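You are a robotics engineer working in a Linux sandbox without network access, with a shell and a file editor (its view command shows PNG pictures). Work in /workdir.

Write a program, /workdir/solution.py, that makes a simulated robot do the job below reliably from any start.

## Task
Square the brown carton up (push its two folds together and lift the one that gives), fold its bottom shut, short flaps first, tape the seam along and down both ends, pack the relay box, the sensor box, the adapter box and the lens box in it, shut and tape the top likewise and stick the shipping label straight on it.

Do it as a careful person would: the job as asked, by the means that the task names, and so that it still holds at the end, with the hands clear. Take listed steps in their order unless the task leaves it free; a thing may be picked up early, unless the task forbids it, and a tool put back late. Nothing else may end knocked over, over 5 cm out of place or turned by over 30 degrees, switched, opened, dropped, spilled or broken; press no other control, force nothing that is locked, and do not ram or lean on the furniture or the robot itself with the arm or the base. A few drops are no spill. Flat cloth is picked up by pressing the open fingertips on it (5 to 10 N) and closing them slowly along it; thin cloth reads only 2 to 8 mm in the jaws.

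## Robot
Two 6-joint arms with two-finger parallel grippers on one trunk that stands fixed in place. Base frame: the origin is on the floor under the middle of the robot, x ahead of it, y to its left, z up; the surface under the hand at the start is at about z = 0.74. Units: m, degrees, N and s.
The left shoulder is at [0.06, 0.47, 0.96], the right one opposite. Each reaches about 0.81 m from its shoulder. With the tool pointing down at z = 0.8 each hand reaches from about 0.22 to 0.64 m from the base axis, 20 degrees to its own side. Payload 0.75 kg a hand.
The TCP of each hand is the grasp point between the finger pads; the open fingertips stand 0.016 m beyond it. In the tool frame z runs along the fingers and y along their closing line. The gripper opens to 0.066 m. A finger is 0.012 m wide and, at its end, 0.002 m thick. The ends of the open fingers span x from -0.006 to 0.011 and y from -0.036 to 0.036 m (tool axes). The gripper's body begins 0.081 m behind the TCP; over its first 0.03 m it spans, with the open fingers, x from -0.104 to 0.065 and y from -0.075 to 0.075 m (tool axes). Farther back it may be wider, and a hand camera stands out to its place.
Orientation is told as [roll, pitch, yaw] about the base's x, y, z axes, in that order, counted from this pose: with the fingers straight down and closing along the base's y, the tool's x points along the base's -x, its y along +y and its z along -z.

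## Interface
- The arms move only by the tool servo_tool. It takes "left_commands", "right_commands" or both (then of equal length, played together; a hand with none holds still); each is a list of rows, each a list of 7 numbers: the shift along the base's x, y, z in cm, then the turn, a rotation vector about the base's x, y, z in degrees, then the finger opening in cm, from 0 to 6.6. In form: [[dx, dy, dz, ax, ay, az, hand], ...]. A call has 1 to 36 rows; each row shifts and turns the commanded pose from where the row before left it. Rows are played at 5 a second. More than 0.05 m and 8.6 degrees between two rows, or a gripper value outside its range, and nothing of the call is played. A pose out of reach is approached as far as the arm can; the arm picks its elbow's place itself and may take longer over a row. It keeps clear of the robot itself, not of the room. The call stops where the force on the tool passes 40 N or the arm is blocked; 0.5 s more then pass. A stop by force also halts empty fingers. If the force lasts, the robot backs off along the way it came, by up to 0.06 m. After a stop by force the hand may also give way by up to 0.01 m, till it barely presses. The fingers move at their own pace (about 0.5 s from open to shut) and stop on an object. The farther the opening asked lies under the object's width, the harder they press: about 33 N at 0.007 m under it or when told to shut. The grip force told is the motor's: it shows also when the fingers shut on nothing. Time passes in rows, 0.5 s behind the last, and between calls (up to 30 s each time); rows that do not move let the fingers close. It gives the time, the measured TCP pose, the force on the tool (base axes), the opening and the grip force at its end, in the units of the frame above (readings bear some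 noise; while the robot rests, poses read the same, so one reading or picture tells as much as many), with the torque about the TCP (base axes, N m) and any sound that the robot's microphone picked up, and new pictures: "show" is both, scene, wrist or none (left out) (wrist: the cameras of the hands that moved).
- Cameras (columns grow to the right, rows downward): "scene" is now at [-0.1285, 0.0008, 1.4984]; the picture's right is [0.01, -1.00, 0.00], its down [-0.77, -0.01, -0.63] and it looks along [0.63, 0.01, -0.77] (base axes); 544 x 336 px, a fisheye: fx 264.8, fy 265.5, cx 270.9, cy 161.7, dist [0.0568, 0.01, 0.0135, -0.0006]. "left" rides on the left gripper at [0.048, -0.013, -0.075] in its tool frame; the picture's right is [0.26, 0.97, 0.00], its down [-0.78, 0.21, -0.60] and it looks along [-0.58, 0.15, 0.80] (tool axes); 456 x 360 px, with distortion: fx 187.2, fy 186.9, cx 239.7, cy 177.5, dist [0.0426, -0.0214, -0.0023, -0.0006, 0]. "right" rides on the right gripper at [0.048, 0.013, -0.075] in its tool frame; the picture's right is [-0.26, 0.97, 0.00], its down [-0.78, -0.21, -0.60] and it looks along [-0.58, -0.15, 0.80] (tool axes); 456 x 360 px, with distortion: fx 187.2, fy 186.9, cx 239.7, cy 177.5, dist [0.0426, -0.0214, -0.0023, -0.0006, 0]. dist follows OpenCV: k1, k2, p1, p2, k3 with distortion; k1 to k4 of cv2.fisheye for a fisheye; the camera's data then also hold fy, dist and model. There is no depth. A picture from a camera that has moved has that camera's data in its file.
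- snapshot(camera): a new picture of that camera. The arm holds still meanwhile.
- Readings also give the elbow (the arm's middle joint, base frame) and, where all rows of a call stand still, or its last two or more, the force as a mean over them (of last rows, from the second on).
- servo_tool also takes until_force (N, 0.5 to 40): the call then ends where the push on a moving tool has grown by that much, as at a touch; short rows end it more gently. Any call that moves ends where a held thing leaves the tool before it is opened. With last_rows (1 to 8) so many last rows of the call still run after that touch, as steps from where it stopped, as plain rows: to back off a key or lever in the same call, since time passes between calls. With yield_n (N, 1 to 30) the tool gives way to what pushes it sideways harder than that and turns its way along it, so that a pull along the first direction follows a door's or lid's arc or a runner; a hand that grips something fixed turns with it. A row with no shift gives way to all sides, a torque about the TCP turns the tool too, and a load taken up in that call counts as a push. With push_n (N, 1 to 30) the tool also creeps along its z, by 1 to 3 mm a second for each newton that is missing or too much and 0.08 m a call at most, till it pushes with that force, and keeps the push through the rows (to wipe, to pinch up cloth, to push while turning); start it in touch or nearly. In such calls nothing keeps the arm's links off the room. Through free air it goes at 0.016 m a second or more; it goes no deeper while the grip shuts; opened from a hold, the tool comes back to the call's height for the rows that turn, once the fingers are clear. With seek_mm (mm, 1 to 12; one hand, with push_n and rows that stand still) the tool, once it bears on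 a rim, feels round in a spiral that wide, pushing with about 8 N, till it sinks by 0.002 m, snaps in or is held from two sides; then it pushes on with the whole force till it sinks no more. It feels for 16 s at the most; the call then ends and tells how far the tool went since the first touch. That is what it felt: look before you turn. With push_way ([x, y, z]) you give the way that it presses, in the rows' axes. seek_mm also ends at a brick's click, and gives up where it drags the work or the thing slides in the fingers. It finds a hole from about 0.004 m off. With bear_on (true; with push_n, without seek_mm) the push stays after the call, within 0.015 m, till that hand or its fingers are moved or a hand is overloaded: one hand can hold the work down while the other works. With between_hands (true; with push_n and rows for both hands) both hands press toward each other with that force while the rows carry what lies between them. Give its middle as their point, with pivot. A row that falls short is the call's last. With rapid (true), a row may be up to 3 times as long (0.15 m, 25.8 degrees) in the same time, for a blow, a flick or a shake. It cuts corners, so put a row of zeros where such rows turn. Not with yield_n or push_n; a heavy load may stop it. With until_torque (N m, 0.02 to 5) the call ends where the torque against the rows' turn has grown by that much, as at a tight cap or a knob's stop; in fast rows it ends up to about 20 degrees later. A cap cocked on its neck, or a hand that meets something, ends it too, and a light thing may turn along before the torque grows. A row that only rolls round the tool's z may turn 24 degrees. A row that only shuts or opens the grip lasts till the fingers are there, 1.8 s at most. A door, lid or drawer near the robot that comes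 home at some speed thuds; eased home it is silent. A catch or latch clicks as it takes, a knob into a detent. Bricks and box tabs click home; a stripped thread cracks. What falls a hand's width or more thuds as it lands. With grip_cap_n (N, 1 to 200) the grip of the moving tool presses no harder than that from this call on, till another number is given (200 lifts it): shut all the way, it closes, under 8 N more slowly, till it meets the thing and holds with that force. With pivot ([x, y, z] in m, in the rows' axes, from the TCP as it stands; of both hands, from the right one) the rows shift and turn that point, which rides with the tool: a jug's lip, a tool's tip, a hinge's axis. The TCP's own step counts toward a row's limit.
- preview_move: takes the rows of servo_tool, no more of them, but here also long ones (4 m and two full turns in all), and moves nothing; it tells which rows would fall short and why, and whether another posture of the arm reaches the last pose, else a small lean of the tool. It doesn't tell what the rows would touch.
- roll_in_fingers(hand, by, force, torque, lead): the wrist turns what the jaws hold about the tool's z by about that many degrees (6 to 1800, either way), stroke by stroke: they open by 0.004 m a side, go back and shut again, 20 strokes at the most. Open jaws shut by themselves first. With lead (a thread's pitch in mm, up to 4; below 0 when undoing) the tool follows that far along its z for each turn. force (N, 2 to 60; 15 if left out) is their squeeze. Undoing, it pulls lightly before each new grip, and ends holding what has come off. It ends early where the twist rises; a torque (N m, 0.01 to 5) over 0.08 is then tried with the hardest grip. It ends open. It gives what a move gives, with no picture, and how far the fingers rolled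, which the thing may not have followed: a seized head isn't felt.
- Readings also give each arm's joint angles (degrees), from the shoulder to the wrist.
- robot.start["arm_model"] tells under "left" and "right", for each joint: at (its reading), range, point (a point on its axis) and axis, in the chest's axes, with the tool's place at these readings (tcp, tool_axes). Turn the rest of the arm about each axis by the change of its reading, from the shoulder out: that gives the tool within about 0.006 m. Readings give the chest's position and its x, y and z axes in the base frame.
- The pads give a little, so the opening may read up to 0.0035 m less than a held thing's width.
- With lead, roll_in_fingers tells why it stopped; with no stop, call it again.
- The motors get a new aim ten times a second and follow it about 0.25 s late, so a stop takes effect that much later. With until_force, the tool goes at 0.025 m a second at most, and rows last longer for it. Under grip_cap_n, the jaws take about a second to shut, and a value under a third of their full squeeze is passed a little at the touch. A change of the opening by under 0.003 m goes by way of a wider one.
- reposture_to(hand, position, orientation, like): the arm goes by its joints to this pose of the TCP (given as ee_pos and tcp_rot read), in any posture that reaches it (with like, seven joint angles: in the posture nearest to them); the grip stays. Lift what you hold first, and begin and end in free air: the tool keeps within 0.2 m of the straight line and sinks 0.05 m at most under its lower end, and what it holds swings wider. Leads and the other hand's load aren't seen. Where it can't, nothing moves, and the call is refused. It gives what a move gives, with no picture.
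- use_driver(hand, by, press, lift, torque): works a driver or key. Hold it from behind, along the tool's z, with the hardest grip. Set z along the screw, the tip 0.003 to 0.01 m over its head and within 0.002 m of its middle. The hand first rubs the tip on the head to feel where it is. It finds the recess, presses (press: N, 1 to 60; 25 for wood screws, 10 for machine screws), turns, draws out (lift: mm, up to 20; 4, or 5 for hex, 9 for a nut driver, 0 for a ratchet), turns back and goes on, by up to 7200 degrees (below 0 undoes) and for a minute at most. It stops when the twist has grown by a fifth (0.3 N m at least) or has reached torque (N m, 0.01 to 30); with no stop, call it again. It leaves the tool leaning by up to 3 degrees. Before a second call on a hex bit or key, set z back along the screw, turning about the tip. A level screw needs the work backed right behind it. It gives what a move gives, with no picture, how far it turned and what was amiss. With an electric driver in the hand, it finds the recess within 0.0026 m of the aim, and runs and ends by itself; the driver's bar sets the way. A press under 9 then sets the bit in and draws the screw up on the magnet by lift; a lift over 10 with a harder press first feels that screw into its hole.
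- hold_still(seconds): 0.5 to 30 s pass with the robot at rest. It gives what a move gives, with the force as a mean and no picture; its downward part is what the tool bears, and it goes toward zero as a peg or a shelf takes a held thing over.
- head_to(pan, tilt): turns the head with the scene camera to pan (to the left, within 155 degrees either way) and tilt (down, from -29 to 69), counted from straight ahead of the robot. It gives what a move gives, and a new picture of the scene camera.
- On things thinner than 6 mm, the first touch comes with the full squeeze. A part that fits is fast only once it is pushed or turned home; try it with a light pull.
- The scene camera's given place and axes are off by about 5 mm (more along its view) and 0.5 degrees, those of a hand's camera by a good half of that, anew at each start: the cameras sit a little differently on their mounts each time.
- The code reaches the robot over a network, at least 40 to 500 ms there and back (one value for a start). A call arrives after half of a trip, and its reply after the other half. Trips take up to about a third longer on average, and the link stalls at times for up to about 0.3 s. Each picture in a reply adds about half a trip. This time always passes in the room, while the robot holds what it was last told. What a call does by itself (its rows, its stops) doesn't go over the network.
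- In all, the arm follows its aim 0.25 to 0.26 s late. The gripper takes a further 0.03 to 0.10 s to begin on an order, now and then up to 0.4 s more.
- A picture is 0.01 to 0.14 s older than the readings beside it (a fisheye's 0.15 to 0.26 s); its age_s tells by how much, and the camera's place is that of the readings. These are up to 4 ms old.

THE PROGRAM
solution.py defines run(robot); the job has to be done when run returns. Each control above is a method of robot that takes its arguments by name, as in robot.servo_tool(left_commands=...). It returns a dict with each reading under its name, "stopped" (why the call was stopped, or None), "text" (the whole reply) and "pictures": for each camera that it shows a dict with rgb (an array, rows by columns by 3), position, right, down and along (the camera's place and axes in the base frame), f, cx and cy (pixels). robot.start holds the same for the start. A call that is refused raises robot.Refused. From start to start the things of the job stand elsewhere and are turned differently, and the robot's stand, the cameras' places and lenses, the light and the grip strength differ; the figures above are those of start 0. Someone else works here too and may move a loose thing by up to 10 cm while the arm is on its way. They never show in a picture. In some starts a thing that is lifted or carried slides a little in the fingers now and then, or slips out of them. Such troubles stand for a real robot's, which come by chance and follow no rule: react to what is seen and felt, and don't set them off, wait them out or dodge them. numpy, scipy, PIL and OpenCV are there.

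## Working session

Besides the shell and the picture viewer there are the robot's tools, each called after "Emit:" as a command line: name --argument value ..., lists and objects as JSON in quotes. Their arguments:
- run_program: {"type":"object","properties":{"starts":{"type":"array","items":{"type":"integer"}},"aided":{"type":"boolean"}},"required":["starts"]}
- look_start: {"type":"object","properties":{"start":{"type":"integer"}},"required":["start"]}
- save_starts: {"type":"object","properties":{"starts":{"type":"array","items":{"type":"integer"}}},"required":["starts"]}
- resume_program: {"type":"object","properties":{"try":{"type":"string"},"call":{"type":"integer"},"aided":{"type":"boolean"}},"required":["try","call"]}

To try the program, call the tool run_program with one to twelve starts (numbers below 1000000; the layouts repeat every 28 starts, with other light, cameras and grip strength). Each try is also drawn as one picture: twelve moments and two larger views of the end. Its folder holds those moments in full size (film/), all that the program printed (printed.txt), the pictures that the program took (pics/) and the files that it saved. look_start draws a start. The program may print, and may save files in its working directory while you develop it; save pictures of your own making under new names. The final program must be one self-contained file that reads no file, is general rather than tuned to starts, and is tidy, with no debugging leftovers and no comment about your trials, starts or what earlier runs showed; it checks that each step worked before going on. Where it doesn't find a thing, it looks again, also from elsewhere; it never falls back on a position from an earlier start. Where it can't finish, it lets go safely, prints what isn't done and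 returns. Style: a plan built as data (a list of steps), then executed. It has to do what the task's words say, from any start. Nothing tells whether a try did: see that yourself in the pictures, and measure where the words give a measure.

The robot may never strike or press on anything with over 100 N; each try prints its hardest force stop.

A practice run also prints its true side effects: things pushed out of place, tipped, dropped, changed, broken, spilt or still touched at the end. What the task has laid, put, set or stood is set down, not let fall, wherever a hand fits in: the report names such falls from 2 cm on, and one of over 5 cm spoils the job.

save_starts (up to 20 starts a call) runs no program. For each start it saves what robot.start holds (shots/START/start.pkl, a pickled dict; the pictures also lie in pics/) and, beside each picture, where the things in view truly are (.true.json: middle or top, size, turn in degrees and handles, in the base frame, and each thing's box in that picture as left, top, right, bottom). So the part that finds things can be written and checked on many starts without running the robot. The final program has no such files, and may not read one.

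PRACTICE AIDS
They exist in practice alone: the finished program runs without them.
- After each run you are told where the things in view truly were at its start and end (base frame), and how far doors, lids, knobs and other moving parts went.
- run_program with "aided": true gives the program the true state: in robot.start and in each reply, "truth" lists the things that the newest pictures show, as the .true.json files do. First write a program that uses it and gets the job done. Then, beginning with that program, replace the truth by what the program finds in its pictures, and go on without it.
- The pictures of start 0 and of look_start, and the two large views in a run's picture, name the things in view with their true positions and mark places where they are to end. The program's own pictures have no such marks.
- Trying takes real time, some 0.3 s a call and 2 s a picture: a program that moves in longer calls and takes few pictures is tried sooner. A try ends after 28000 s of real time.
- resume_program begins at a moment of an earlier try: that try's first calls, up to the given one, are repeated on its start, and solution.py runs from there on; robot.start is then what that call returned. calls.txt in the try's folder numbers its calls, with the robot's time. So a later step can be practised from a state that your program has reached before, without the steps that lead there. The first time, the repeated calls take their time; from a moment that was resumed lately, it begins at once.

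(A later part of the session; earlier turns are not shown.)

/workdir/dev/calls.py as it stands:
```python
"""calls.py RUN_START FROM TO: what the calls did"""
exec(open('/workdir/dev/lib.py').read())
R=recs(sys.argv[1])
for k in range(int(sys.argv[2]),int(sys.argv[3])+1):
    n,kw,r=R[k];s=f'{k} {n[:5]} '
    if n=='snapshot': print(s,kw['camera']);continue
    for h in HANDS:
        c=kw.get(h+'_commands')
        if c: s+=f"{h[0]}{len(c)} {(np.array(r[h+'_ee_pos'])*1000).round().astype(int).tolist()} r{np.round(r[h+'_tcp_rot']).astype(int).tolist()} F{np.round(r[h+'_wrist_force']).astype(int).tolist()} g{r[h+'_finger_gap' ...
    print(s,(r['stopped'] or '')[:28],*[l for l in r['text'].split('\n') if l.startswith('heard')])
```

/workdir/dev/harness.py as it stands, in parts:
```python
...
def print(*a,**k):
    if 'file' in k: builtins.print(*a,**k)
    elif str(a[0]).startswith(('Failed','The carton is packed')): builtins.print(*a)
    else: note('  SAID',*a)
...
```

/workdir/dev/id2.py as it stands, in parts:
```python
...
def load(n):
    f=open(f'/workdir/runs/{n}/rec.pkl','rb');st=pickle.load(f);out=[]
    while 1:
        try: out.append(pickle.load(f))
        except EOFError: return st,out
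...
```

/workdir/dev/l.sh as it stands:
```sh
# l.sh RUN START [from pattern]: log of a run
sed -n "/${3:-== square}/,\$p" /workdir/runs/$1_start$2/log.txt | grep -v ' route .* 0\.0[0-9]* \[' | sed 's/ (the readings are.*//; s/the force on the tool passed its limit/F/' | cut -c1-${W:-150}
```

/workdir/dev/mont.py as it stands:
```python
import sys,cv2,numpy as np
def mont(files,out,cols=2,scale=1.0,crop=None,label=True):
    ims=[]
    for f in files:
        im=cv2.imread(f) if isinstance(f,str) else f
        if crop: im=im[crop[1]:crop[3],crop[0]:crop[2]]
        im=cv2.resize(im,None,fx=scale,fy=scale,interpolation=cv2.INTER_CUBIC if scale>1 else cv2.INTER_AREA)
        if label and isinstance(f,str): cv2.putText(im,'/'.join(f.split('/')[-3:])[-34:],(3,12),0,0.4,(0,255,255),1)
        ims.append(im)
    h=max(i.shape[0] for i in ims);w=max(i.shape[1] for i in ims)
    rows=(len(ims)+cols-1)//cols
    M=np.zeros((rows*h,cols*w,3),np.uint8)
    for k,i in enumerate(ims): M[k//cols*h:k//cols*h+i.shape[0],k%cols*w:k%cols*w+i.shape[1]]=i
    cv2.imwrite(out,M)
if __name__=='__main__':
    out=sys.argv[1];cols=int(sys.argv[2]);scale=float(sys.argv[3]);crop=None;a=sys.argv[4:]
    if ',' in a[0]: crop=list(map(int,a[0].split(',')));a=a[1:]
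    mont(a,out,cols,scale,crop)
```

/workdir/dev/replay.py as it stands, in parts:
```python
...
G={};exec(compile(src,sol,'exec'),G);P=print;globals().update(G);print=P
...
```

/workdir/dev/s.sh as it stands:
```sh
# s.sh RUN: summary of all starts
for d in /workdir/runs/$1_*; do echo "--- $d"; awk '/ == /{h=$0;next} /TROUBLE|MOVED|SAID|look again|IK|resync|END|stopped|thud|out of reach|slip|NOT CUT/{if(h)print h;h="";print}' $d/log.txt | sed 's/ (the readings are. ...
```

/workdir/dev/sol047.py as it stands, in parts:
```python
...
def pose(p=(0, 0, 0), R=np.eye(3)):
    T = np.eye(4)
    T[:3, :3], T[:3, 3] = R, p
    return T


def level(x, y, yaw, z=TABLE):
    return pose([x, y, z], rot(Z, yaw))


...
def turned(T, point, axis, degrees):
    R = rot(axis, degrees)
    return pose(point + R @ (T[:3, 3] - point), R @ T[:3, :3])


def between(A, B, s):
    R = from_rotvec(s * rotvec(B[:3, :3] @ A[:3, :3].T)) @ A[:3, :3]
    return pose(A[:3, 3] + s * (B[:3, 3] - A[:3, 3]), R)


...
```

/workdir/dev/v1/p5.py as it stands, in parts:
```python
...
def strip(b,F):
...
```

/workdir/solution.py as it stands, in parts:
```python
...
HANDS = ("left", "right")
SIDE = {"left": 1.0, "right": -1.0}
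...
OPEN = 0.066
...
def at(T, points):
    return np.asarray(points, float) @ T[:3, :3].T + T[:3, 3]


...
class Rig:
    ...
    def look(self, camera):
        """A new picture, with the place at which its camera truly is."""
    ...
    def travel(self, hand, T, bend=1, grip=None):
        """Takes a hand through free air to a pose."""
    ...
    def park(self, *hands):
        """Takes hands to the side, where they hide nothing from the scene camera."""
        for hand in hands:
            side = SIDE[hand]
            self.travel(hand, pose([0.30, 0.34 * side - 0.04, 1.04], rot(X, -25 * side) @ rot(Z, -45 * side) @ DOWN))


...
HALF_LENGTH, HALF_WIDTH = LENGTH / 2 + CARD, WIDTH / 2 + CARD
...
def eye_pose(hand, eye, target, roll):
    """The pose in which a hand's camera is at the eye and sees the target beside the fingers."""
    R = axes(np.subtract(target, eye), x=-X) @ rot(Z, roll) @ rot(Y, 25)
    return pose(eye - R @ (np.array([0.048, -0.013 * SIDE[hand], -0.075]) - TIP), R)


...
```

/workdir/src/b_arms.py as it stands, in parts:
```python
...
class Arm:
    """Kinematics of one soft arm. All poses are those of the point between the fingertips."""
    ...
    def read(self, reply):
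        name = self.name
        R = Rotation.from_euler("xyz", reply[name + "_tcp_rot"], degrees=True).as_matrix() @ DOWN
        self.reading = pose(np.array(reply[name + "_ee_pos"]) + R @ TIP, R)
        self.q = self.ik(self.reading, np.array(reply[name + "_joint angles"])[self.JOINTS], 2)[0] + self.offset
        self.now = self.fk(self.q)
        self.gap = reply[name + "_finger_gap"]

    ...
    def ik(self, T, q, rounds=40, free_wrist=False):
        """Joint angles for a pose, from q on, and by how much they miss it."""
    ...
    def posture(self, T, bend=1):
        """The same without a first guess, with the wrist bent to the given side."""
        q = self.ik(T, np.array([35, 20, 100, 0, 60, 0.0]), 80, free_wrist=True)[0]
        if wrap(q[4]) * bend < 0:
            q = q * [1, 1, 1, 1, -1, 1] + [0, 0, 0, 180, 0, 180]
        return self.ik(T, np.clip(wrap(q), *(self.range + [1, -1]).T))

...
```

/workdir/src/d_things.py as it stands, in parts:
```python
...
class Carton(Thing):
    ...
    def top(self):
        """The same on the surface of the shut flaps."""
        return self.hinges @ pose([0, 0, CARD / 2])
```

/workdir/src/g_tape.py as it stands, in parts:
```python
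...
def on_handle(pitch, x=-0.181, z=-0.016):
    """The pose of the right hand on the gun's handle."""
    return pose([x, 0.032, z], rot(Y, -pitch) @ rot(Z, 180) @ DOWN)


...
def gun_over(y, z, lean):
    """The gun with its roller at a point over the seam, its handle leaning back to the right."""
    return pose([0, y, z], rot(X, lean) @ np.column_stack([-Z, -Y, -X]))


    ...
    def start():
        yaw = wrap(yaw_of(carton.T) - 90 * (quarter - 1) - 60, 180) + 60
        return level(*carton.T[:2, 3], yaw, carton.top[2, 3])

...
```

```bash
cd /workdir && grep -E "held|light gap" runs/048_start{9,16,10}/log.txt | sed 's/runs.048_start//; s/.log.txt//' | cut -c1-110; ls runs/048_start16/pics | sed -n 100,140p | tr '\n' ' '
```

```text
9:#102   light gap 0.0221 7.2
9:#106   held [-181.   33.  -13.] g50 tw-0.0 q0.67 gap21.8 [-1.  1. -3.]
9:#110   held [-181.   33.  -14.] g50 tw0.3 q0.70 gap21.8 [-0.  2.  2.]
9:#114   held [-181.   33.  -14.] g50 tw-1.1 q0.66 gap21.8 [-1.  3. -0.]
9:#126   held [-181.   33.  -14.] g50 tw0.6 q0.75 gap21.8 [1. 2. 0.]
9:#135   held [-181.   33.  -15.] g50 tw0.6 q0.74 gap21.8 [1. 1. 1.]
9:#146   held [-182.   32.  -14.] g49 tw0.7 q0.67 gap21.8 [0. 2. 1.]
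9:#150   held [-182.   33.  -16.] g50 tw-0.9 q0.70 gap21.8 [0. 2. 0.]
9:#160   held [-185.   34.  -13.] g50 tw0.7 q0.64 gap21.8 [-1.  0. -3.]
9:#277   light gap 0.0224 8.7
9:#281   held [-180.   33.  -15.] g48 tw0.0 q0.65 gap21.8 [-0.  1. -3.]
9:#285   held [-179.   33.  -18.] g49 tw0.5 q0.61 gap21.8 [0. 1. 1.]
9:#289   held [-180.   33.  -17.] g49 tw-0.9 q0.67 gap21.8 [-0.  2.  0.]
9:#301   held [-180.   33.  -17.] g49 tw0.5 q0.71 gap21.8 [0. 1. 0.]
9:#310   held [-180.   33.  -17.] g49 tw0.3 q0.70 gap21.8 [1. 1. 0.]
9:#321   held [-181.   33.  -18.] g34 tw0.1 q0.67 gap21.8 [0. 1. 1.]
9:#330   held [-182.   33.  -18.] g35 tw-0.2 q0.67 gap21.8 [0. 1. 1.]
9:#335   held [-182.   33.  -18.] g38 tw-1.0 q0.57 gap21.8 [-1.  3.  1.]
9:#350   held [-182.   32.  -18.] g36 tw0.7 q0.67 gap21.8 [-0.  1.  1.]
16:#103   light gap 0.022 8.0
16:#107   held [-183.   33.   -9.] g52 tw-0.2 q0.68 gap21.7 [10.  3. -5.]
16:#111   held [-183.   33.  -11.] g51 tw0.5 q0.66 gap21.7 [11.  3.  0.]
16:#115   held [-183.   34.  -12.] g52 tw-2.0 q0.69 gap22.0 [11.  2. -1.]
16:#128   held [-183.   33.  -13.] g52 tw-0.1 q0.71 gap21.7 [12. -2.  0.]
16:#137   held [-183.   33.  -13.] g52 tw-0.3 q0.73 gap21.7 [11. -2.  1.]
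16:#148   held [-186.   33.  -11.] g50 tw0.0 q0.70 gap21.7 [12.  4. -0.]
16:#152   held [-184.   34.  -13.] g51 tw-2.0 q0.65 gap22.0 [11.  1. -1.]
16:#163   held [-185.   32.  -10.] g51 tw-0.2 q0.72 gap21.7 [11.  3. -4.]
16:#286   light gap 0.022 7.9
16:#290   held [-181.   33.  -13.] g50 tw-0.3 q0.67 gap21.7 [12.  2. -4.]
16:#294   held [-181.   33.  -15.] g50 tw0.1 q0.69 gap22.0 [12.  3. -0.]
16:#298   held [-182.   34.  -16.] g50 tw-1.6 q0.58 gap21.7 [10.  2. -1.]
16:#311   held [-182.   33.  -15.] g50 tw0.0 q0.74 gap21.7 [12. -1.  0.]
16:#320   held [-182.   33.  -16.] g50 tw-0.1 q0.73 gap21.7 [11. -1.  1.]
16:#331   held [-183.   32.  -17.] g36 tw-0.4 q0.67 gap21.7 [12.  2. -0.]
16:#342   held [-186.   33.  -16.] g34 tw-0.6 q0.60 gap21.7 [11.  3. -1.]
10:#103   light gap 0.0221 5.7
10:#107   held [-185.   32.  -13.] g50 tw0.1 q0.65 gap21.6 [ 7. 10. -3.]
10:#111   held [-185.   33.  -12.] g49 tw0.5 q0.66 gap21.6 [ 9. 11.  0.]
10:#115   held [-184.   34.  -13.] g50 tw-1.4 q0.66 gap21.6 [ 6. 10. -0.]
10:#127   held [-184.   34.  -15.] g50 tw0.5 q0.71 gap21.6 [ 6.  6. -0.]
10:#136   held [-184.   34.  -14.] g50 tw0.3 q0.70 gap21.6 [ 5.  5. -1.]
10:#147   held [-186.   33.  -14.] g49 tw0.5 q0.66 gap21.6 [ 9. 10.  1.]
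10:#151   held [-185.   34.  -15.] g50 tw-1.1 q0.69 gap21.9 [ 6. 10.  0.]
10:#161   held [-187.   33.  -13.] g49 tw0.3 q0.65 gap21.6 [ 6. 10. -2.]
150_right.png 156_scene.json 156_scene.png 157_scene.json 157_scene.png 160_right.json 160_right.png 166_scene.json 166_scene.png 169_scene.json 169_scene.png 172_right.json 172_right.png 176_right.json 176_right.png 185_scene.json 185_scene.png 186_scene.json 186_scene.png 188_right.json 188_right.png 193_scene.json 193_scene.png 195_left.json 195_left.png 197_right.json 197_right.png 202_scene.json 202_scene.png 207_scene.json 207_scene.png 210_scene.json 210_scene.png 215_scene.json 215_scene.png 216_scene.json 216_scene.png 219_scene.json 219_scene.png 220_left.json 220_left.png 
```

```bash
cd /workdir && W=150 sh dev/l.sh 048 16 "== tape the top seam from one" | sed -n '14,70p'; python3 dev/calls.py 048_start16 318 340
```

```text
#306   see carton (363.6 -20.2 740.0 y18.7) q0.96 n134  bt:90 bw:88 ft:90 rt:90 rw:92
#307   tape 9999999999999999999 beside 0.0
#307 == turn the carton a quarter round t=725 18:30:22
#308   see carton (363.6 -20.2 740.0 y18.7) q0.96 n136  bt:90 bw:88 ft:90 rt:90 rw:92
#311   held [-182.   33.  -15.] g50 tw0.0 q0.74 gap21.7 [12. -1.  0.]
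#316   see carton (367.3 -9.5 740.0 y100.6) q0.84 n118  bt:90 bw:88 ft:90 lt:90 lw:92 rt:90 rw:92
#316 == turn it another quarter t=746 18:30:50
#317   see carton (367.1 -9.5 740.0 y100.5) q0.87 n122  bt:90 bw:88 ft:90 lt:90 lw:92 rt:90 rw:92
#320   held [-182.   33.  -16.] g50 tw-0.1 q0.73 gap21.7 [11. -1.  1.]
#325   see carton (363.9 -67.5 740.0 y10.3) q0.98 n132  bt:90 bw:88 ft:90 lt:90 lw:92 rt:90 rw:92
#325 == tape the top seam from the other end t=767 18:31:22
#328   see carton (363.9 -67.5 740.0 y10.3) q0.94 n115  bt:90 bw:88 ft:90 lw:92 rt:90 rw:92
#331   held [-183.   32.  -17.] g36 tw-0.4 q0.67 gap21.7 [12.  2. -0.]
#332    wall [   0. -124.  -42.] heard: rip
#333    press [   0. -123.  -43.] 
#333 IK right 0.0 [ 25. -19. 138.  68.   5. -36.]
#334   ! ["right hand out of reach, approached as far as the arm can: row 24 (row 24: the arm can't take that pose from this posture; short by 0.002 m
#335   ! ["right hand out of reach, approached as far as the arm can: row 1 (row 1: the arm can't take that pose from this posture; short by 0.011 m a
#335 TROUBLE a hand could not follow its way
#335   SAID Trouble: a hand could not follow its way.
#336   ! ["right hand out of reach, approached as far as the arm can: row 1 (row 1: the arm can't take that pose from this posture; short by 0.014 m a
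#337   ! ['heard: snap']
#338 resync right [0.008 2.212] [ -9. -10. 140.  97.  41. -75.] [ -9. -13. 141.  93.  39. -72.]
#340   see carton (364.2 -68.4 740.0 y10.4) q0.93 n113  bt:90 bw:88 ft:90 lw:92 rt:90 rw:92
#342   held [-186.   33.  -16.] g34 tw-0.6 q0.60 gap21.7 [11.  3. -1.]
#343    wall [  -2. -122.  -41.] 
#344    press [  -1. -121.  -43.] heard: rip
#344 IK right 0.0 [ 32. -19. 136. 131.  -7. -99.]
#345   ! ["right hand out of reach, approached as far as the arm can: row 24 (row 24: the arm can't take that pose from this posture; short by 0.01 m 
#345 TROUBLE a hand could not follow its way
#345   SAID Trouble: a hand could not follow its way.
#345 IK right 0.0 [ 30. -22. 138. 120.  -3. -87.]
#346   ! ["right hand out of reach, approached as far as the arm can: row 1 (row 1: the arm can't take that pose from this posture; short by 0.01 m an
#346 IK right 0.0 [  30.  -23.  138.  135.   -4. -102.]
#347   ! ["right hand out of reach, approached as far as the arm can: row 2 (row 2: the arm can't take that pose from this posture; short by 0.014 m a
#347 IK right 0.0 [  30.  -24.  138.  134.   -4. -101.]
#348   ! ["right hand out of reach, approached as far as the arm can: row 1 (row 1: the arm can't take that pose from this posture; short by 0.008 m a
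#349   ! ["right hand out of reach, approached as far as the arm can: row 1 (row 1: the arm can't take that pose from this posture; short by 0.009 m a
#350   ! ['heard: snap']
#351   ! ["right hand out of reach, approached as far as the arm can: row 2 (row 2: the arm can't take that pose from this posture; short by 0.008 m a
#352   ! ["right hand out of reach, approached as far as the arm can: row 1 (row 1: the arm can't take that pose from this posture; short by 0.022 m a
#352 TROUBLE a hand could not follow its way
#352   SAID Trouble: a hand could not follow its way.
#353 END t=818 18:32:57
318 servo l12 [485, 69, 900] r[34, -6, -176] F[-16, 9, 0] g0  
319 servo r13 [176, -135, 1081] r[8, -40, -50] F[0, -13, -9] g22  
320 snaps  right
321 servo l6 [468, 66, 822] r[35, -5, -177] F[17, -10, -6] g0 r6 [194, -136, 1011] r[9, -40, -50] F[-4, -15, 8] g22  
322 servo l20 [272, 37, 822] r[13, -23, -73] F[-5, 13, 2] g0 r20 [490, -213, 997] r[16, -36, 27] F[-12, -6, -6] g22  
323 servo l5 [263, 53, 904] r[13, -24, -73] F[-1, 1, -7] g0 r5 [496, -229, 1077] r[17, -36, 26] F[1, 0, -10] g22  
324 servo l9 [354, 172, 937] r[1, -29, -94] F[9, -6, -1] g0  
325 snaps  scene
326 servo l5 [341, 13, 915] r[2, -41, -86] F[-6, 9, 1] g66  
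327 servo r14 [427, -401, 999] r[51, -28, -19] F[11, -3, -6] g22  
328 snaps  scene
329 servo l6 [339, 13, 862] r[2, -41, -86] F[-1, 7, 18] g66  
330 servo r5 [432, -395, 891] r[70, -18, -28] F[1, 0, 0] g22  
331 snaps  right
332 servo l6 [339, 13, 862] r[2, -42, -86] F[0, 5, 27] g66 r6 [432, -378, 888] r[76, -24, -44] F[6, -5, -13] g22   heard: rip
333 servo l3 [339, 13, 862] r[2, -42, -86] F[-3, 10, 26] g66 r3 [431, -378, 888] r[76, -24, -44] F[6, -9, -8] g22  
334 servo l28 [339, 13, 862] r[2, -42, -86] F[-6, 10, 23] g66 r28 [406, -287, 1014] r[42, -42, -24] F[0, 3, -12] g22   heard: rip
335 servo l4 [339, 13, 862] r[2, -42, -86] F[-2, 7, 23] g66 r4 [406, -285, 1016] r[40, -43, -23] F[-1, 0, -10] g22  
336 servo r5 [406, -284, 1018] r[41, -43, -23] F[9, 6, -5] g22  
337 servo r5 [394, -292, 1095] r[44, -42, -24] F[2, 1, -12] g22   heard: snap
338 servo r11 [436, -397, 1000] r[63, -36, -35] F[0, 0, 2] g22  
339 repos  
340 snaps  scene
```

```bash
cd /workdir && cat > dev/k9.py <<'E'
exec(open('/workdir/dev/lib.py').read())
st=pickle.load(open('/workdir/shots/22/start.pkl','rb'));A=Arm('right',st)
def path(top,g,tw):
    K=pose([-.181,.033,-.014],on_handle(g)[:3,:3])
    def P(y,z,l,t=0): 
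        T=top@gun_over(y,z,l);return turned(T,T[:3,3],Z,t)@K
    W=[P(-.19,.02,40),P(-.17,-.02,52),P(-.145,-.036,60),P(-.12,-.038,60),P(-.12,-.002,63),P(-.12,.021,57),P(-.115,.029,50),P(-.112,.03,27,tw),P(-.108,.028,3),P(-.102,.013,0),P(0,.013,2),P(.106,.013,16),P(.15,-.02,18),P(.16,.05,25),P(-.16,.06,20)]
    q,m=A.posture(W[0]);out=[]
    for a,b in zip(W,W[1:]):
        lo=999;mm=0
        for s in np.linspace(0,1,6)[1:]:
            q,m=A.ik(between(a,b,s),q);lo=min(lo,q[4]);mm=max(mm,m)
        out.append(lo if mm<.002 else -99)
    return np.array(out).round().astype(int)
for z in (.8425,.917):
  for g in (50,35):
    for x,y,yaw in ((.36,-.07,10),(.375,-.05,10),(.375,-.05,20),(.36,-.02,18),(.39,-.04,10),(.39,-.04,20)):
        print(z,g,x,y,yaw,path(level(x,y,yaw,z),g,0),path(level(x,y,yaw,z),g,max(0,28-yaw))[6:8])
E
python3 dev/k9.py; grep -h "see carton" runs/047_start22/log.txt | tail -14 | cut -c1-70; grep -h held runs/047_start22/log.txt | tail -5
```

```text
0.8425 50 0.36 -0.07 10 [50 57 61 61 56 47 29 30 49 52 45 42 41 35] [43 36]
0.8425 50 0.375 -0.05 10 [46 54 59 59 52 43 27 29 50 52 47 43 43 35] [40 35]
0.8425 50 0.375 -0.05 20 [54 59 61 62 59 52 35 34 44 45 40 36 36 34] [43 37]
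0.8425 50 0.36 -0.02 18 [48 55 58 59 54 46 30 30 47 49 44 41 40 35] [38 35]
0.8425 50 0.39 -0.04 10 [44 53 57 58 51 42 26 29 50 53 47 44 43 35] [39 36]
0.8425 50 0.39 -0.04 20 [52 58 60 61 57 51 35 34 44 46 41 37 37 35] [43 37]
0.8425 35 0.36 -0.07 10 [41 57 66 65 52 39  5 11 40 44 44 43 41 18] [28 13]
0.8425 35 0.375 -0.05 10 [ 37  55  64  62  50  36  -5 -40 -43 -51 -49 -44 -43 -37] [25 12]
0.8425 35 0.375 -0.05 20 [44 56 61 61 53 44 15 11 27 31 33 32 30 15] [25 14]
0.8425 35 0.36 -0.02 18 [39 53 60 60 49 38  7  8 34 38 39 38 36 16] [20 12]
0.8425 35 0.39 -0.04 10 [ 35  53  62  61  48  35  -5 -39 -42 -50 -49 -43 -42 -36] [24 12]
0.8425 35 0.39 -0.04 20 [43 54 59 59 51 42 14 11 27 31 32 32 30 15] [25 14]
0.917 50 0.36 -0.07 10 [56 59 59 59 57 50 42 44 62 64 57 53 53 49] [50 50]
0.917 50 0.375 -0.05 10 [52 55 56 56 53 46 39 43 62 65 59 54 55 49] [46 49]
0.917 50 0.375 -0.05 20 [60 62 61 62 61 56 47 47 57 59 53 48 48 48] [53 50]
0.917 50 0.36 -0.02 18 [54 57 57 57 55 49 42 44 60 62 57 53 53 49] [47 49]
0.917 50 0.39 -0.04 10 [50 53 54 55 51 45 38 43 63 65 60 56 56 49] [45 50]
0.917 50 0.39 -0.04 20 [58 61 60 61 59 55 47 47 58 59 54 49 49 49] [52 51]
0.917 35 0.36 -0.07 10 [41 50 55 54 44 34 19 25 50 53 51 49 49 33] [32 28]
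0.917 35 0.375 -0.05 10 [36 47 52 51 40 29 16 25 49 53 52 50 49 32] [28 27]
0.917 35 0.375 -0.05 20 [45 52 55 55 49 41 24 24 39 41 41 39 39 29] [33 27]
0.917 35 0.36 -0.02 18 [38 48 52 52 43 33 19 23 44 47 47 45 45 30] [27 25]
0.917 35 0.39 -0.04 10 [34 45 50 50 38 28 14 25 49 52 51 50 49 31] [27 27]
0.917 35 0.39 -0.04 20 [43 51 54 54 47 40 24 24 38 41 41 39 39 29] [32 27]
#285   see carton (359.5 -18.5 740.0 y19.9) q0.98 n131 err [ 2. -3.] -
#294   see carton (359.5 -18.8 740.0 y20.0) q0.98 n131 err [ 1. -3.] -
#308   see carton (359.5 -18.3 740.0 y20.1) q0.98 n142 err [ 3. -3.] 0
#309   see carton (359.5 -18.3 740.0 y20.1) q0.97 n141 err [ 3. -3.] 0
#317   see carton (365.7 -12.1 740.0 y101.2) q0.88 n143 err [4. 1.] 0 
#318   see carton (365.4 -12.2 740.0 y101.2) q0.86 n139 err [3. 1.] 0 
#326   see carton (380.6 -52.8 740.0 y21.4) q0.97 n139 err [1. 2.] 0 b
#329   see carton (380.6 -52.5 740.0 y21.3) q0.92 n121 err [1. 2.] 0 b
#344   see carton (380.8 -53.0 740.0 y21.4) q0.96 n138 err [1. 2.] 0 b
#354   see carton (380.8 -52.9 740.0 y21.4) q0.97 n139 err [1. 2.] 0 b
#356   see carton (334.8 59.0 740.0 y22.5) q0.94 n134 err [-0.  2.] 1 
#361   see carton (334.8 59.0 740.0 y22.6) q0.93 n133 err [-0.  2.] 1 
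#364   see carton (334.8 59.8 740.0 y22.7) q0.76 n85 err [-0.  3.] 1 b
#375   see carton (335.2 59.5 740.0 y22.8) q0.92 n140  bt:90 bw:88 ft:
#312   held [-183.   32.  -12.] g51 tw0.6 q0.70 gap21.8 [ 2. -3. -0.]
#321   held [-183.   32.  -12.] g51 tw-0.2 q0.69 gap21.8 [ 2. -2.  1.]
#332   held [-184.   32.  -11.] g49 tw-0.2 q0.69 gap21.8 [ 2. -1. -3.]
#336   held [-185.   33.  -12.] g51 tw-0.2 q0.70 gap21.8 [ 3. -3. -2.]
#346   held [-185.   31.  -11.] g52 tw0.4 q0.68 gap21.8 [-0. -2. -5.]
```

```bash
cd /workdir && for s in 1 2 10 15 9 3 7 16; do echo "-- $s"; grep -E "grips|opening|93:|stopped in|lean" runs/048_start$s/log.txt | awk '/lean/{print;exit}{print}' | head -24 | sed 's/ (the readings are.*//; s/the force on the tool passed its limit/F/' | awk '{gsub(/ +/," ");print}' | sed 's/#[0-9]* grips //' | cut -c1-75 | (if [ $s = 1 -o $s = 9 -o $s = 16 ]; then cat; else sed -n '1,3p;8,11p'; fi); done
```

```text
-- 1
#53 ! ['stopped in row 12 (right hand): F at 40 N
#53 SAID The folds could not be pushed together: a move was stopped (stoppe
[ -1.3 178.6 3.4]F18 [ -2.8 -173.7 8.9]F15
[ -0.5 178.7 3.5]F14 [ -0.4 -167.9 59.1]F16
#61 opening [67, 145, 126, 61] 0.0057 11.0
[ -1.9 176.2 3.5]F20 [ -3. -174.5 9.7]F15
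[ -1.7 175.1 3.5]F12 [ -2.2 -165. 60.7]F12
#70 opening [52, 108, 73, 111] 0.0107 24.0
[ -2.3 177.3 4. ]F15 [ -1.5 -153.9 81.2]F12
[ 0.2 175.3 5.5]F11 [ -0.6 -151.4 99.1]F11
[ 4.6 158.5 6.4]F21 [ -0.7 -157.2 117.9]F9
[ 3.7 133.6 8. ]F17 [ 0.7 -163. 133. ]F9
[ -0.3 102.3 18.6]F16 [ -0.8 -162. 143.8]F8
[ -1. 102.5 31.2]F17 [ -1.5 -136.4 148. ]F15
[ -1.8 103.7 36.4]F17 [ -0.9 -120.6 147.7]F15
[ -1.4 107.5 35.3]F4 [ -0.2 -104.7 143.9]F15
#80 93: bb:0 bt:0 bw:152 lb:0 lt:0 lw:28 rb:0 rt:0
#85 lean 1.0
-- 2
[ 1.4 177.8 4. ]F25 [ 0.8 -175.9 7.6]F22
[ 1.5 176.6 3.8]F23 [ 2.6 -167.5 57.3]F15
#65 opening [68, 65, 105, 148] 0.0097 20.7
[ 0.6 96.5 18.6]F15 [ 2.3 -160.8 144.5]F7
[-3.7 96.7 27.5]F15 [ 2.8 -133.8 151.6]F15
[-3.5 98. 34.1]F16 [ 2.5 -116.8 153.9]F16
[ -1.2 103.1 36. ]F3 [ 2.6 -97. 154.2]F16
-- 10
[ -1.6 174.8 2.2]F19 [ 3.7 -178.3 8.3]F27
[ -0.5 175.6 2.2]F20 [ 1.9 -167.5 59.6]F15
#56 opening [62, 52, 58, 107] 0.01 21.7
[ 0. 95.7 19.4]F15 [ 1.9 -160.3 145.4]F8
[-3.3 96.5 29.1]F17 [ 2.7 -135.5 152. ]F14
[-2.4 99.7 33.7]F16 [ 2.8 -117.5 154.8]F16
[ -2.8 103.5 34.3]F5 [ 2.6 -97.2 155.3]F17
-- 15
#64 ! ['stopped in row 11 (right hand): F at 41 N
#64 SAID The folds could not be pushed together: a move was stopped (stoppe
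[ -2.5 178.4 2.5]F21 [ -0.4 -173. 9.6]F12
#81 opening [69, 135, 102, 115] 0.0099 21.6
[ -3.4 177.5 2.9]F16 [ -2.1 -154.4 80.5]F11
[ -0.7 174.2 4.9]F13 [ -2. -150.4 97.3]F11
[ 1.7 153. 5.6]F12 [ -2.3 -155.9 116.5]F9
-- 9
[ 0.5 177.4 2.9]F20 [ 1.5 -174.7 8. ]F19
[ 0.5 175.6 2.7]F18 [ 2.2 -166.6 57.9]F15
#55 opening [71, 60, 62, 124] 0.0099 21.0
[ 0.3 176. 3.5]F12 [ 2.8 -157. 78.7]F12
[ 0.4 171.5 5.6]F5 [ 1.2 -148.9 97.8]F9
[ 1.6 149.6 6.1]F19 [ -0.2 -156. 115. ]F9
[ 3.9 125.4 7.6]F17 [ 1.1 -159.9 130.7]F8
[ 0.8 96.5 16.8]F14 [ 1.8 -160.4 144.3]F5
[-3. 96.8 28.5]F16 [ 1.8 -134.5 151. ]F15
[-3.2 97.2 33.3]F16 [ 2.3 -115.1 154.2]F15
[ -1.2 103.8 34.4]F5 [ 2.5 -97. 154.8]F17
#65 93: bb:0 bt:0 bw:87 ft:0 lt:0 lw:93 rb:0 rt:-0 rw:93
#70 lean 2.2
-- 3
[ 1.4 176.9 4.1]F26 [ 4.1 -177.8 7.6]F21
[ 2. 176.7 4.1]F22 [ 1.7 -168.6 56.5]F17
#56 opening [69, 66, 74, 113] 0.0094 20.7
[ 2.6 97.3 18.4]F14 [ 2.2 -159.9 144.7]F7
[-1.6 95.7 29.8]F15 [ 2.3 -134.9 151.8]F14
[-0.7 99.7 34.6]F16 [ 2.3 -118.2 154. ]F16
[ -0. 103.4 35.5]F4 [ 2.1 -96.6 154.5]F16
-- 7
[ -0.2 175.1 3.2]F24 [ 2.5 -178.1 8. ]F24
[ 1.3 175.1 3.2]F20 [ 1. -167.8 58.6]F17
#60 opening [72, 66, 75, 107] 0.0103 21.1
[ 2.3 96.3 19. ]F16 [ 1. -161. 144.2]F7
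[-2.6 96.2 27.7]F16 [ 2. -134.3 151.6]F15
[-1. 99.3 34.2]F15 [ 2.2 -116.3 154.3]F18
[ 0.4 103.2 36.1]F4 [ 1.9 -96.9 154.7]F18
-- 16
[ 2.7 178.2 4.4]F29 [ 0.3 -176.4 7.7]F20
[ 2.7 176.1 4.1]F19 [ 2.1 -167.3 62.2]F15
#56 opening [61, 50, 65, 105] 0.0113 22.9
[ 2.6 176.4 4.9]F12 [ 2.8 -156.9 83.4]F11
[ 1.4 170.2 6. ]F9 [ 1.1 -150.3 100.8]F9
[ 4.3 150. 7.2]F23 [ 2. -155.2 119.3]F8
[ 2.4 123.4 8.8]F15 [ 2. -160.4 135. ]F8
[-0.6 95.3 18.7]F13 [ 1.7 -160.6 145.8]F7
[-2. 96.7 29.8]F15 [ 2. -135.1 151.9]F11
[-2.9 98. 35.9]F15 [ 2.5 -116.5 154.6]F15
[ -0.9 102.9 37.4]F4 [ 2.8 -98.5 155. ]F13
#66 93: bb:0 bt:-0 bw:85 ft:0 lt:0 lw:95 rb:0 rt:-0 rw:95
#71 lean 2.7
```

```bash
cd /workdir && ls runs/048_start1/pics | grep png | tr '\n' ' ' | cut -c1-900; echo; W=140 sh dev/l.sh 048 1 "== find" | grep -v grips | head -40; cat dev/mont.py | head -30
```

```text
000_left.png 000_right.png 000_scene.png 001_scene.png 005_scene.png 006_scene.png 009_left.png 013_left.png 015_left.png 018_left.png 020_left.png 023_left.png 025_left.png 029_right.png 032_right.png 034_right.png 037_right.png 040_right.png 043_right.png 046_right.png 048_scene.png 049_scene.png 050_scene.png 051_scene.png 052_scene.png 053_scene.png 054_scene.png 055_scene.png 059_scene.png 062_scene.png 065_scene.png 069_scene.png 072_scene.png 076_scene.png 079_scene.png 082_scene.png 085_scene.png 096_scene.png 102_scene.png 107_scene.png 110_scene.png 119_scene.png 122_scene.png 127_scene.png 129_left.png 

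#37 == find the things t=81 18:13:54
#38   see carton (420.8 -63.2 740.0 y2.3) q0.89 n164  bb:0 bw:178 lb:0 lw:2 rb:-0
#39   see tape gun (563.6 -349.5 769.0 y3.9) q0.82 n80 err [3. 1.] -0
#40   see label (631.4 -107.1 815.0 y9.9) q1.00 n78 err [0. 3.] -0
#41   see relay box (460.5 215.5 740.0 y1.7) q0.70 n31 err [1. 2.] -0
#42   see sensor box (343.1 194.8 740.0 y-11.5) q0.86 n44 err [1. 2.] 0
#43   see adapter box (649.8 118.4 740.0 y-81.9) q0.88 n37 err [-0.  1.] -1
#44   see lens box (608.7 208.0 740.0 y-7.0) q0.88 n35 err [1. 2.] 0
#44 == square the carton up t=81 18:14:18
#47   see carton (420.7 -62.8 740.0 y2.5) q0.86 n133  bb:0 bt:0 bw:178 ft:0 lb:0 lt:0 lw:2 rb:-0 rt:-0
#49   see carton (392.0 -42.9 740.0 y-10.7) q0.94 n137  bb:0 bt:0 bw:178 fb:0 lb:0 lt:0 lw:2 rb:0 rt:-0
#52   see carton (391.9 -42.8 740.0 y-10.9) q0.95 n173  bb:0 bt:0 bw:178 lb:0 lt:0 lw:2 rb:0 rt:-0
#53   ! ['stopped in row 12 (right hand): F at 40 N
#53   SAID The folds could not be pushed together: a move was stopped (stopped in row 12 (right hand): F at 40 N).
#55   see carton (391.7 -43.1 740.0 y-11.0) q0.93 n171  bb:0 bt:0 bw:178 lb:0 lt:0 lw:2 rb:0 rt:-0
#58   see carton (391.8 -42.7 740.0 y-11.0) q0.93 n170  bb:0 bt:0 bw:178 lb:0 lt:0 lw:2 rb:0 rt:-0
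#61 opening [67, 145, 126, 61] 0.0057 11.0
#64   see carton (392.3 -43.3 740.0 y-10.5) q0.92 n168  bb:0 bt:0 bw:177 lb:0 lt:0 lw:3 rb:0 rt:-0
#67   see carton (392.3 -43.0 740.0 y-10.5) q0.92 n170  bb:0 bt:0 bw:177 lb:0 lt:0 lw:3 rb:0 rt:-0
#70 opening [52, 108, 73, 111] 0.0107 24.0
#80   93: bb:0 bt:0 bw:152 lb:0 lt:0 lw:28 rb:0 rt:0
#85   see carton (390.4 -41.9 740.0 y-9.6) q0.32 n56  bb:0 bt:0 bw:152 ft:0 lb:0 lt:0 lw:28 rb:0 rt:0
#85   lean 1.0
#85 TROUBLE the carton does not stay square
#85   SAID Trouble: the carton does not stay square.
#90 opening found 20 (416.0 23.1 740.0 y-17.2) bb:0 bw:152 fb:0 lb:0 lt:0 lw:28
#93   see carton (415.1 23.2 740.0 y-16.7) q0.60 n92  bb:0 bt:0 bw:152 ft:0 lb:0 lt:0 lw:28 rb:0 rt:0
#94   ! ['stopped in row 7 (left hand): F at 40 N
#95   ! ['stopped in row 5 (left hand): F at 42 N
#96   ! ['stopped in row 6 (left hand): F at 40 N
#96 TROUBLE a move was stopped (stopped in row 6 (left hand): F at 40 N)
#96   SAID Trouble: a move was stopped (stopped in row 6 (left hand): F at 40 N).
#101 opening found 2 (383.9 24.4 740.0 y-14.1) bb:0 fb:0 lb:0 lt:0 lw:28
#104   see carton (380.3 25.3 740.0 y-15.4) q0.55 n120  bb:0 bt:0 bw:152 fb:0 ft:0 lb:0 lt:0 lw:28 rb:0
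#104 look again for carton
#109   see carton (380.5 24.9 740.0 y-15.1) q0.47 n119  bb:0 fb:0 ft:0 lb:0 lt:0 lw:28
#111   see carton (396.9 -9.2 740.0 y-10.3) q0.31 n51  bb:0 bt:0 bw:152 fb:0 ft:0 lb:0 lt:0 lw:28 rb:0
#111 TROUBLE the carton is not to be seen as it should be
#111   SAID Trouble: the carton is not to be seen as it should be.
#113 END t=232 18:17:27
import sys,cv2,numpy as np
def mont(files,out,cols=2,scale=1.0,crop=None,label=True):
    ims=[]
    for f in files:
        im=cv2.imread(f) if isinstance(f,str) else f
        if crop: im=im[crop[1]:crop[3],crop[0]:crop[2]]
        im=cv2.resize(im,None,fx=scale,fy=scale,interpolation=cv2.INTER_CUBIC if scale>1 else cv2.INTER_AREA)
        if label and isinstance(f,str): cv2.putText(im,'/'.join(f.split('/')[-3:])[-34:],(3,12),0,0.4,(0,255,255),1)
        ims.append(im)
    h=max(i.shape[0] for i in ims);w=max(i.shape[1] for i in ims)
    rows=(len(ims)+cols-1)//cols
    M=np.zeros((rows*h,cols*w,3),np.uint8)
    for k,i in enumerate(ims): M[k//cols*h:k//cols*h+i.shape[0],k%cols*w:k%cols*w+i.shape[1]]=i
    cv2.imwrite(out,M)
if __name__=='__main__':
    out=sys.argv[1];cols=int(sys.argv[2]);scale=float(sys.argv[3]);crop=None;a=sys.argv[4:]
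    if ',' in a[0]: crop=list(map(int,a[0].split(',')));a=a[1:]
    mont(a,out,cols,scale,crop)
```

```bash
cd /workdir && python3 dev/mont.py view/a.png 2 1.7 110,40,440,290 runs/048_start1/pics/0{79,82,85,96}_scene.png
```

```text
(no output)
```

View /workdir/view/a.png

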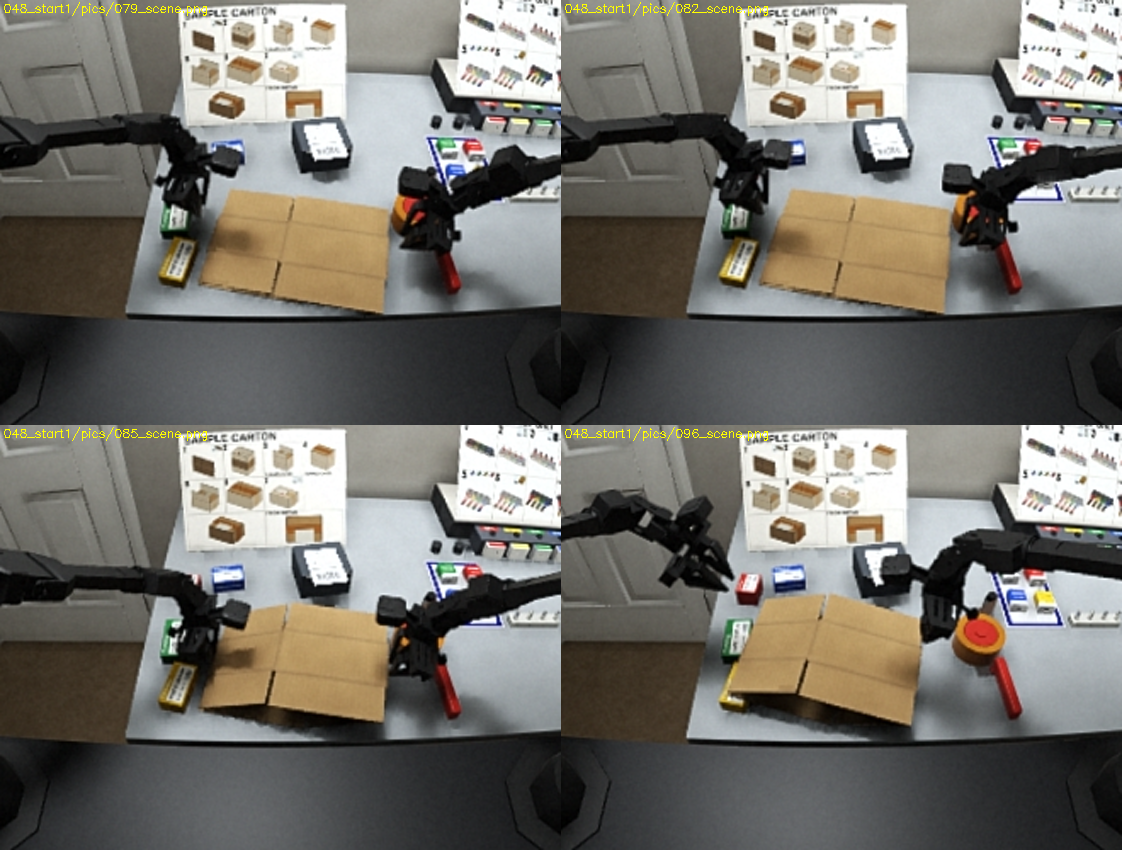

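```bash
cd /workdir
cat > /tmp/hook1.py <<'E'
OUT=[]
def ends_seen(job):
    for h,s in SIDE.items():
        tg=at(job.carton.top,[0,s*HALF_LENGTH,-.04]);eye=at(job.carton.top,[-.02,s*(HALF_LENGTH+.15),.09])
        job.travel(h,eye_pose(h,eye,tg,0),grip=OPEN);v=job.look(h);OUT.append(('end',h,v,job.carton.top))
    job.park(*HANDS)
def tape_seen(job): OUT.append(('tape','',job.look('scene'),job.carton.top))
def packed(job,name): OUT.append(('packed',name,job.look('left'),job.carton.T))
G.update(ends_seen=ends_seen,tape_seen=tape_seen,packed=packed)
import atexit
atexit.register(lambda:pickle.dump([(a,b,v.__dict__,T) for a,b,v,T in OUT],open('/tmp/views_'+run+'.pkl','wb')))
E
for s in 3 16 9 10 15; do (python3 dev/replay.py runs/048_start$s/solution.py 048_start$s 9999 308 /tmp/hook1.py >/tmp/o$s.txt 2>&1 &) ; done; nproc; sleep 5; echo started
```

```text
2
started
```

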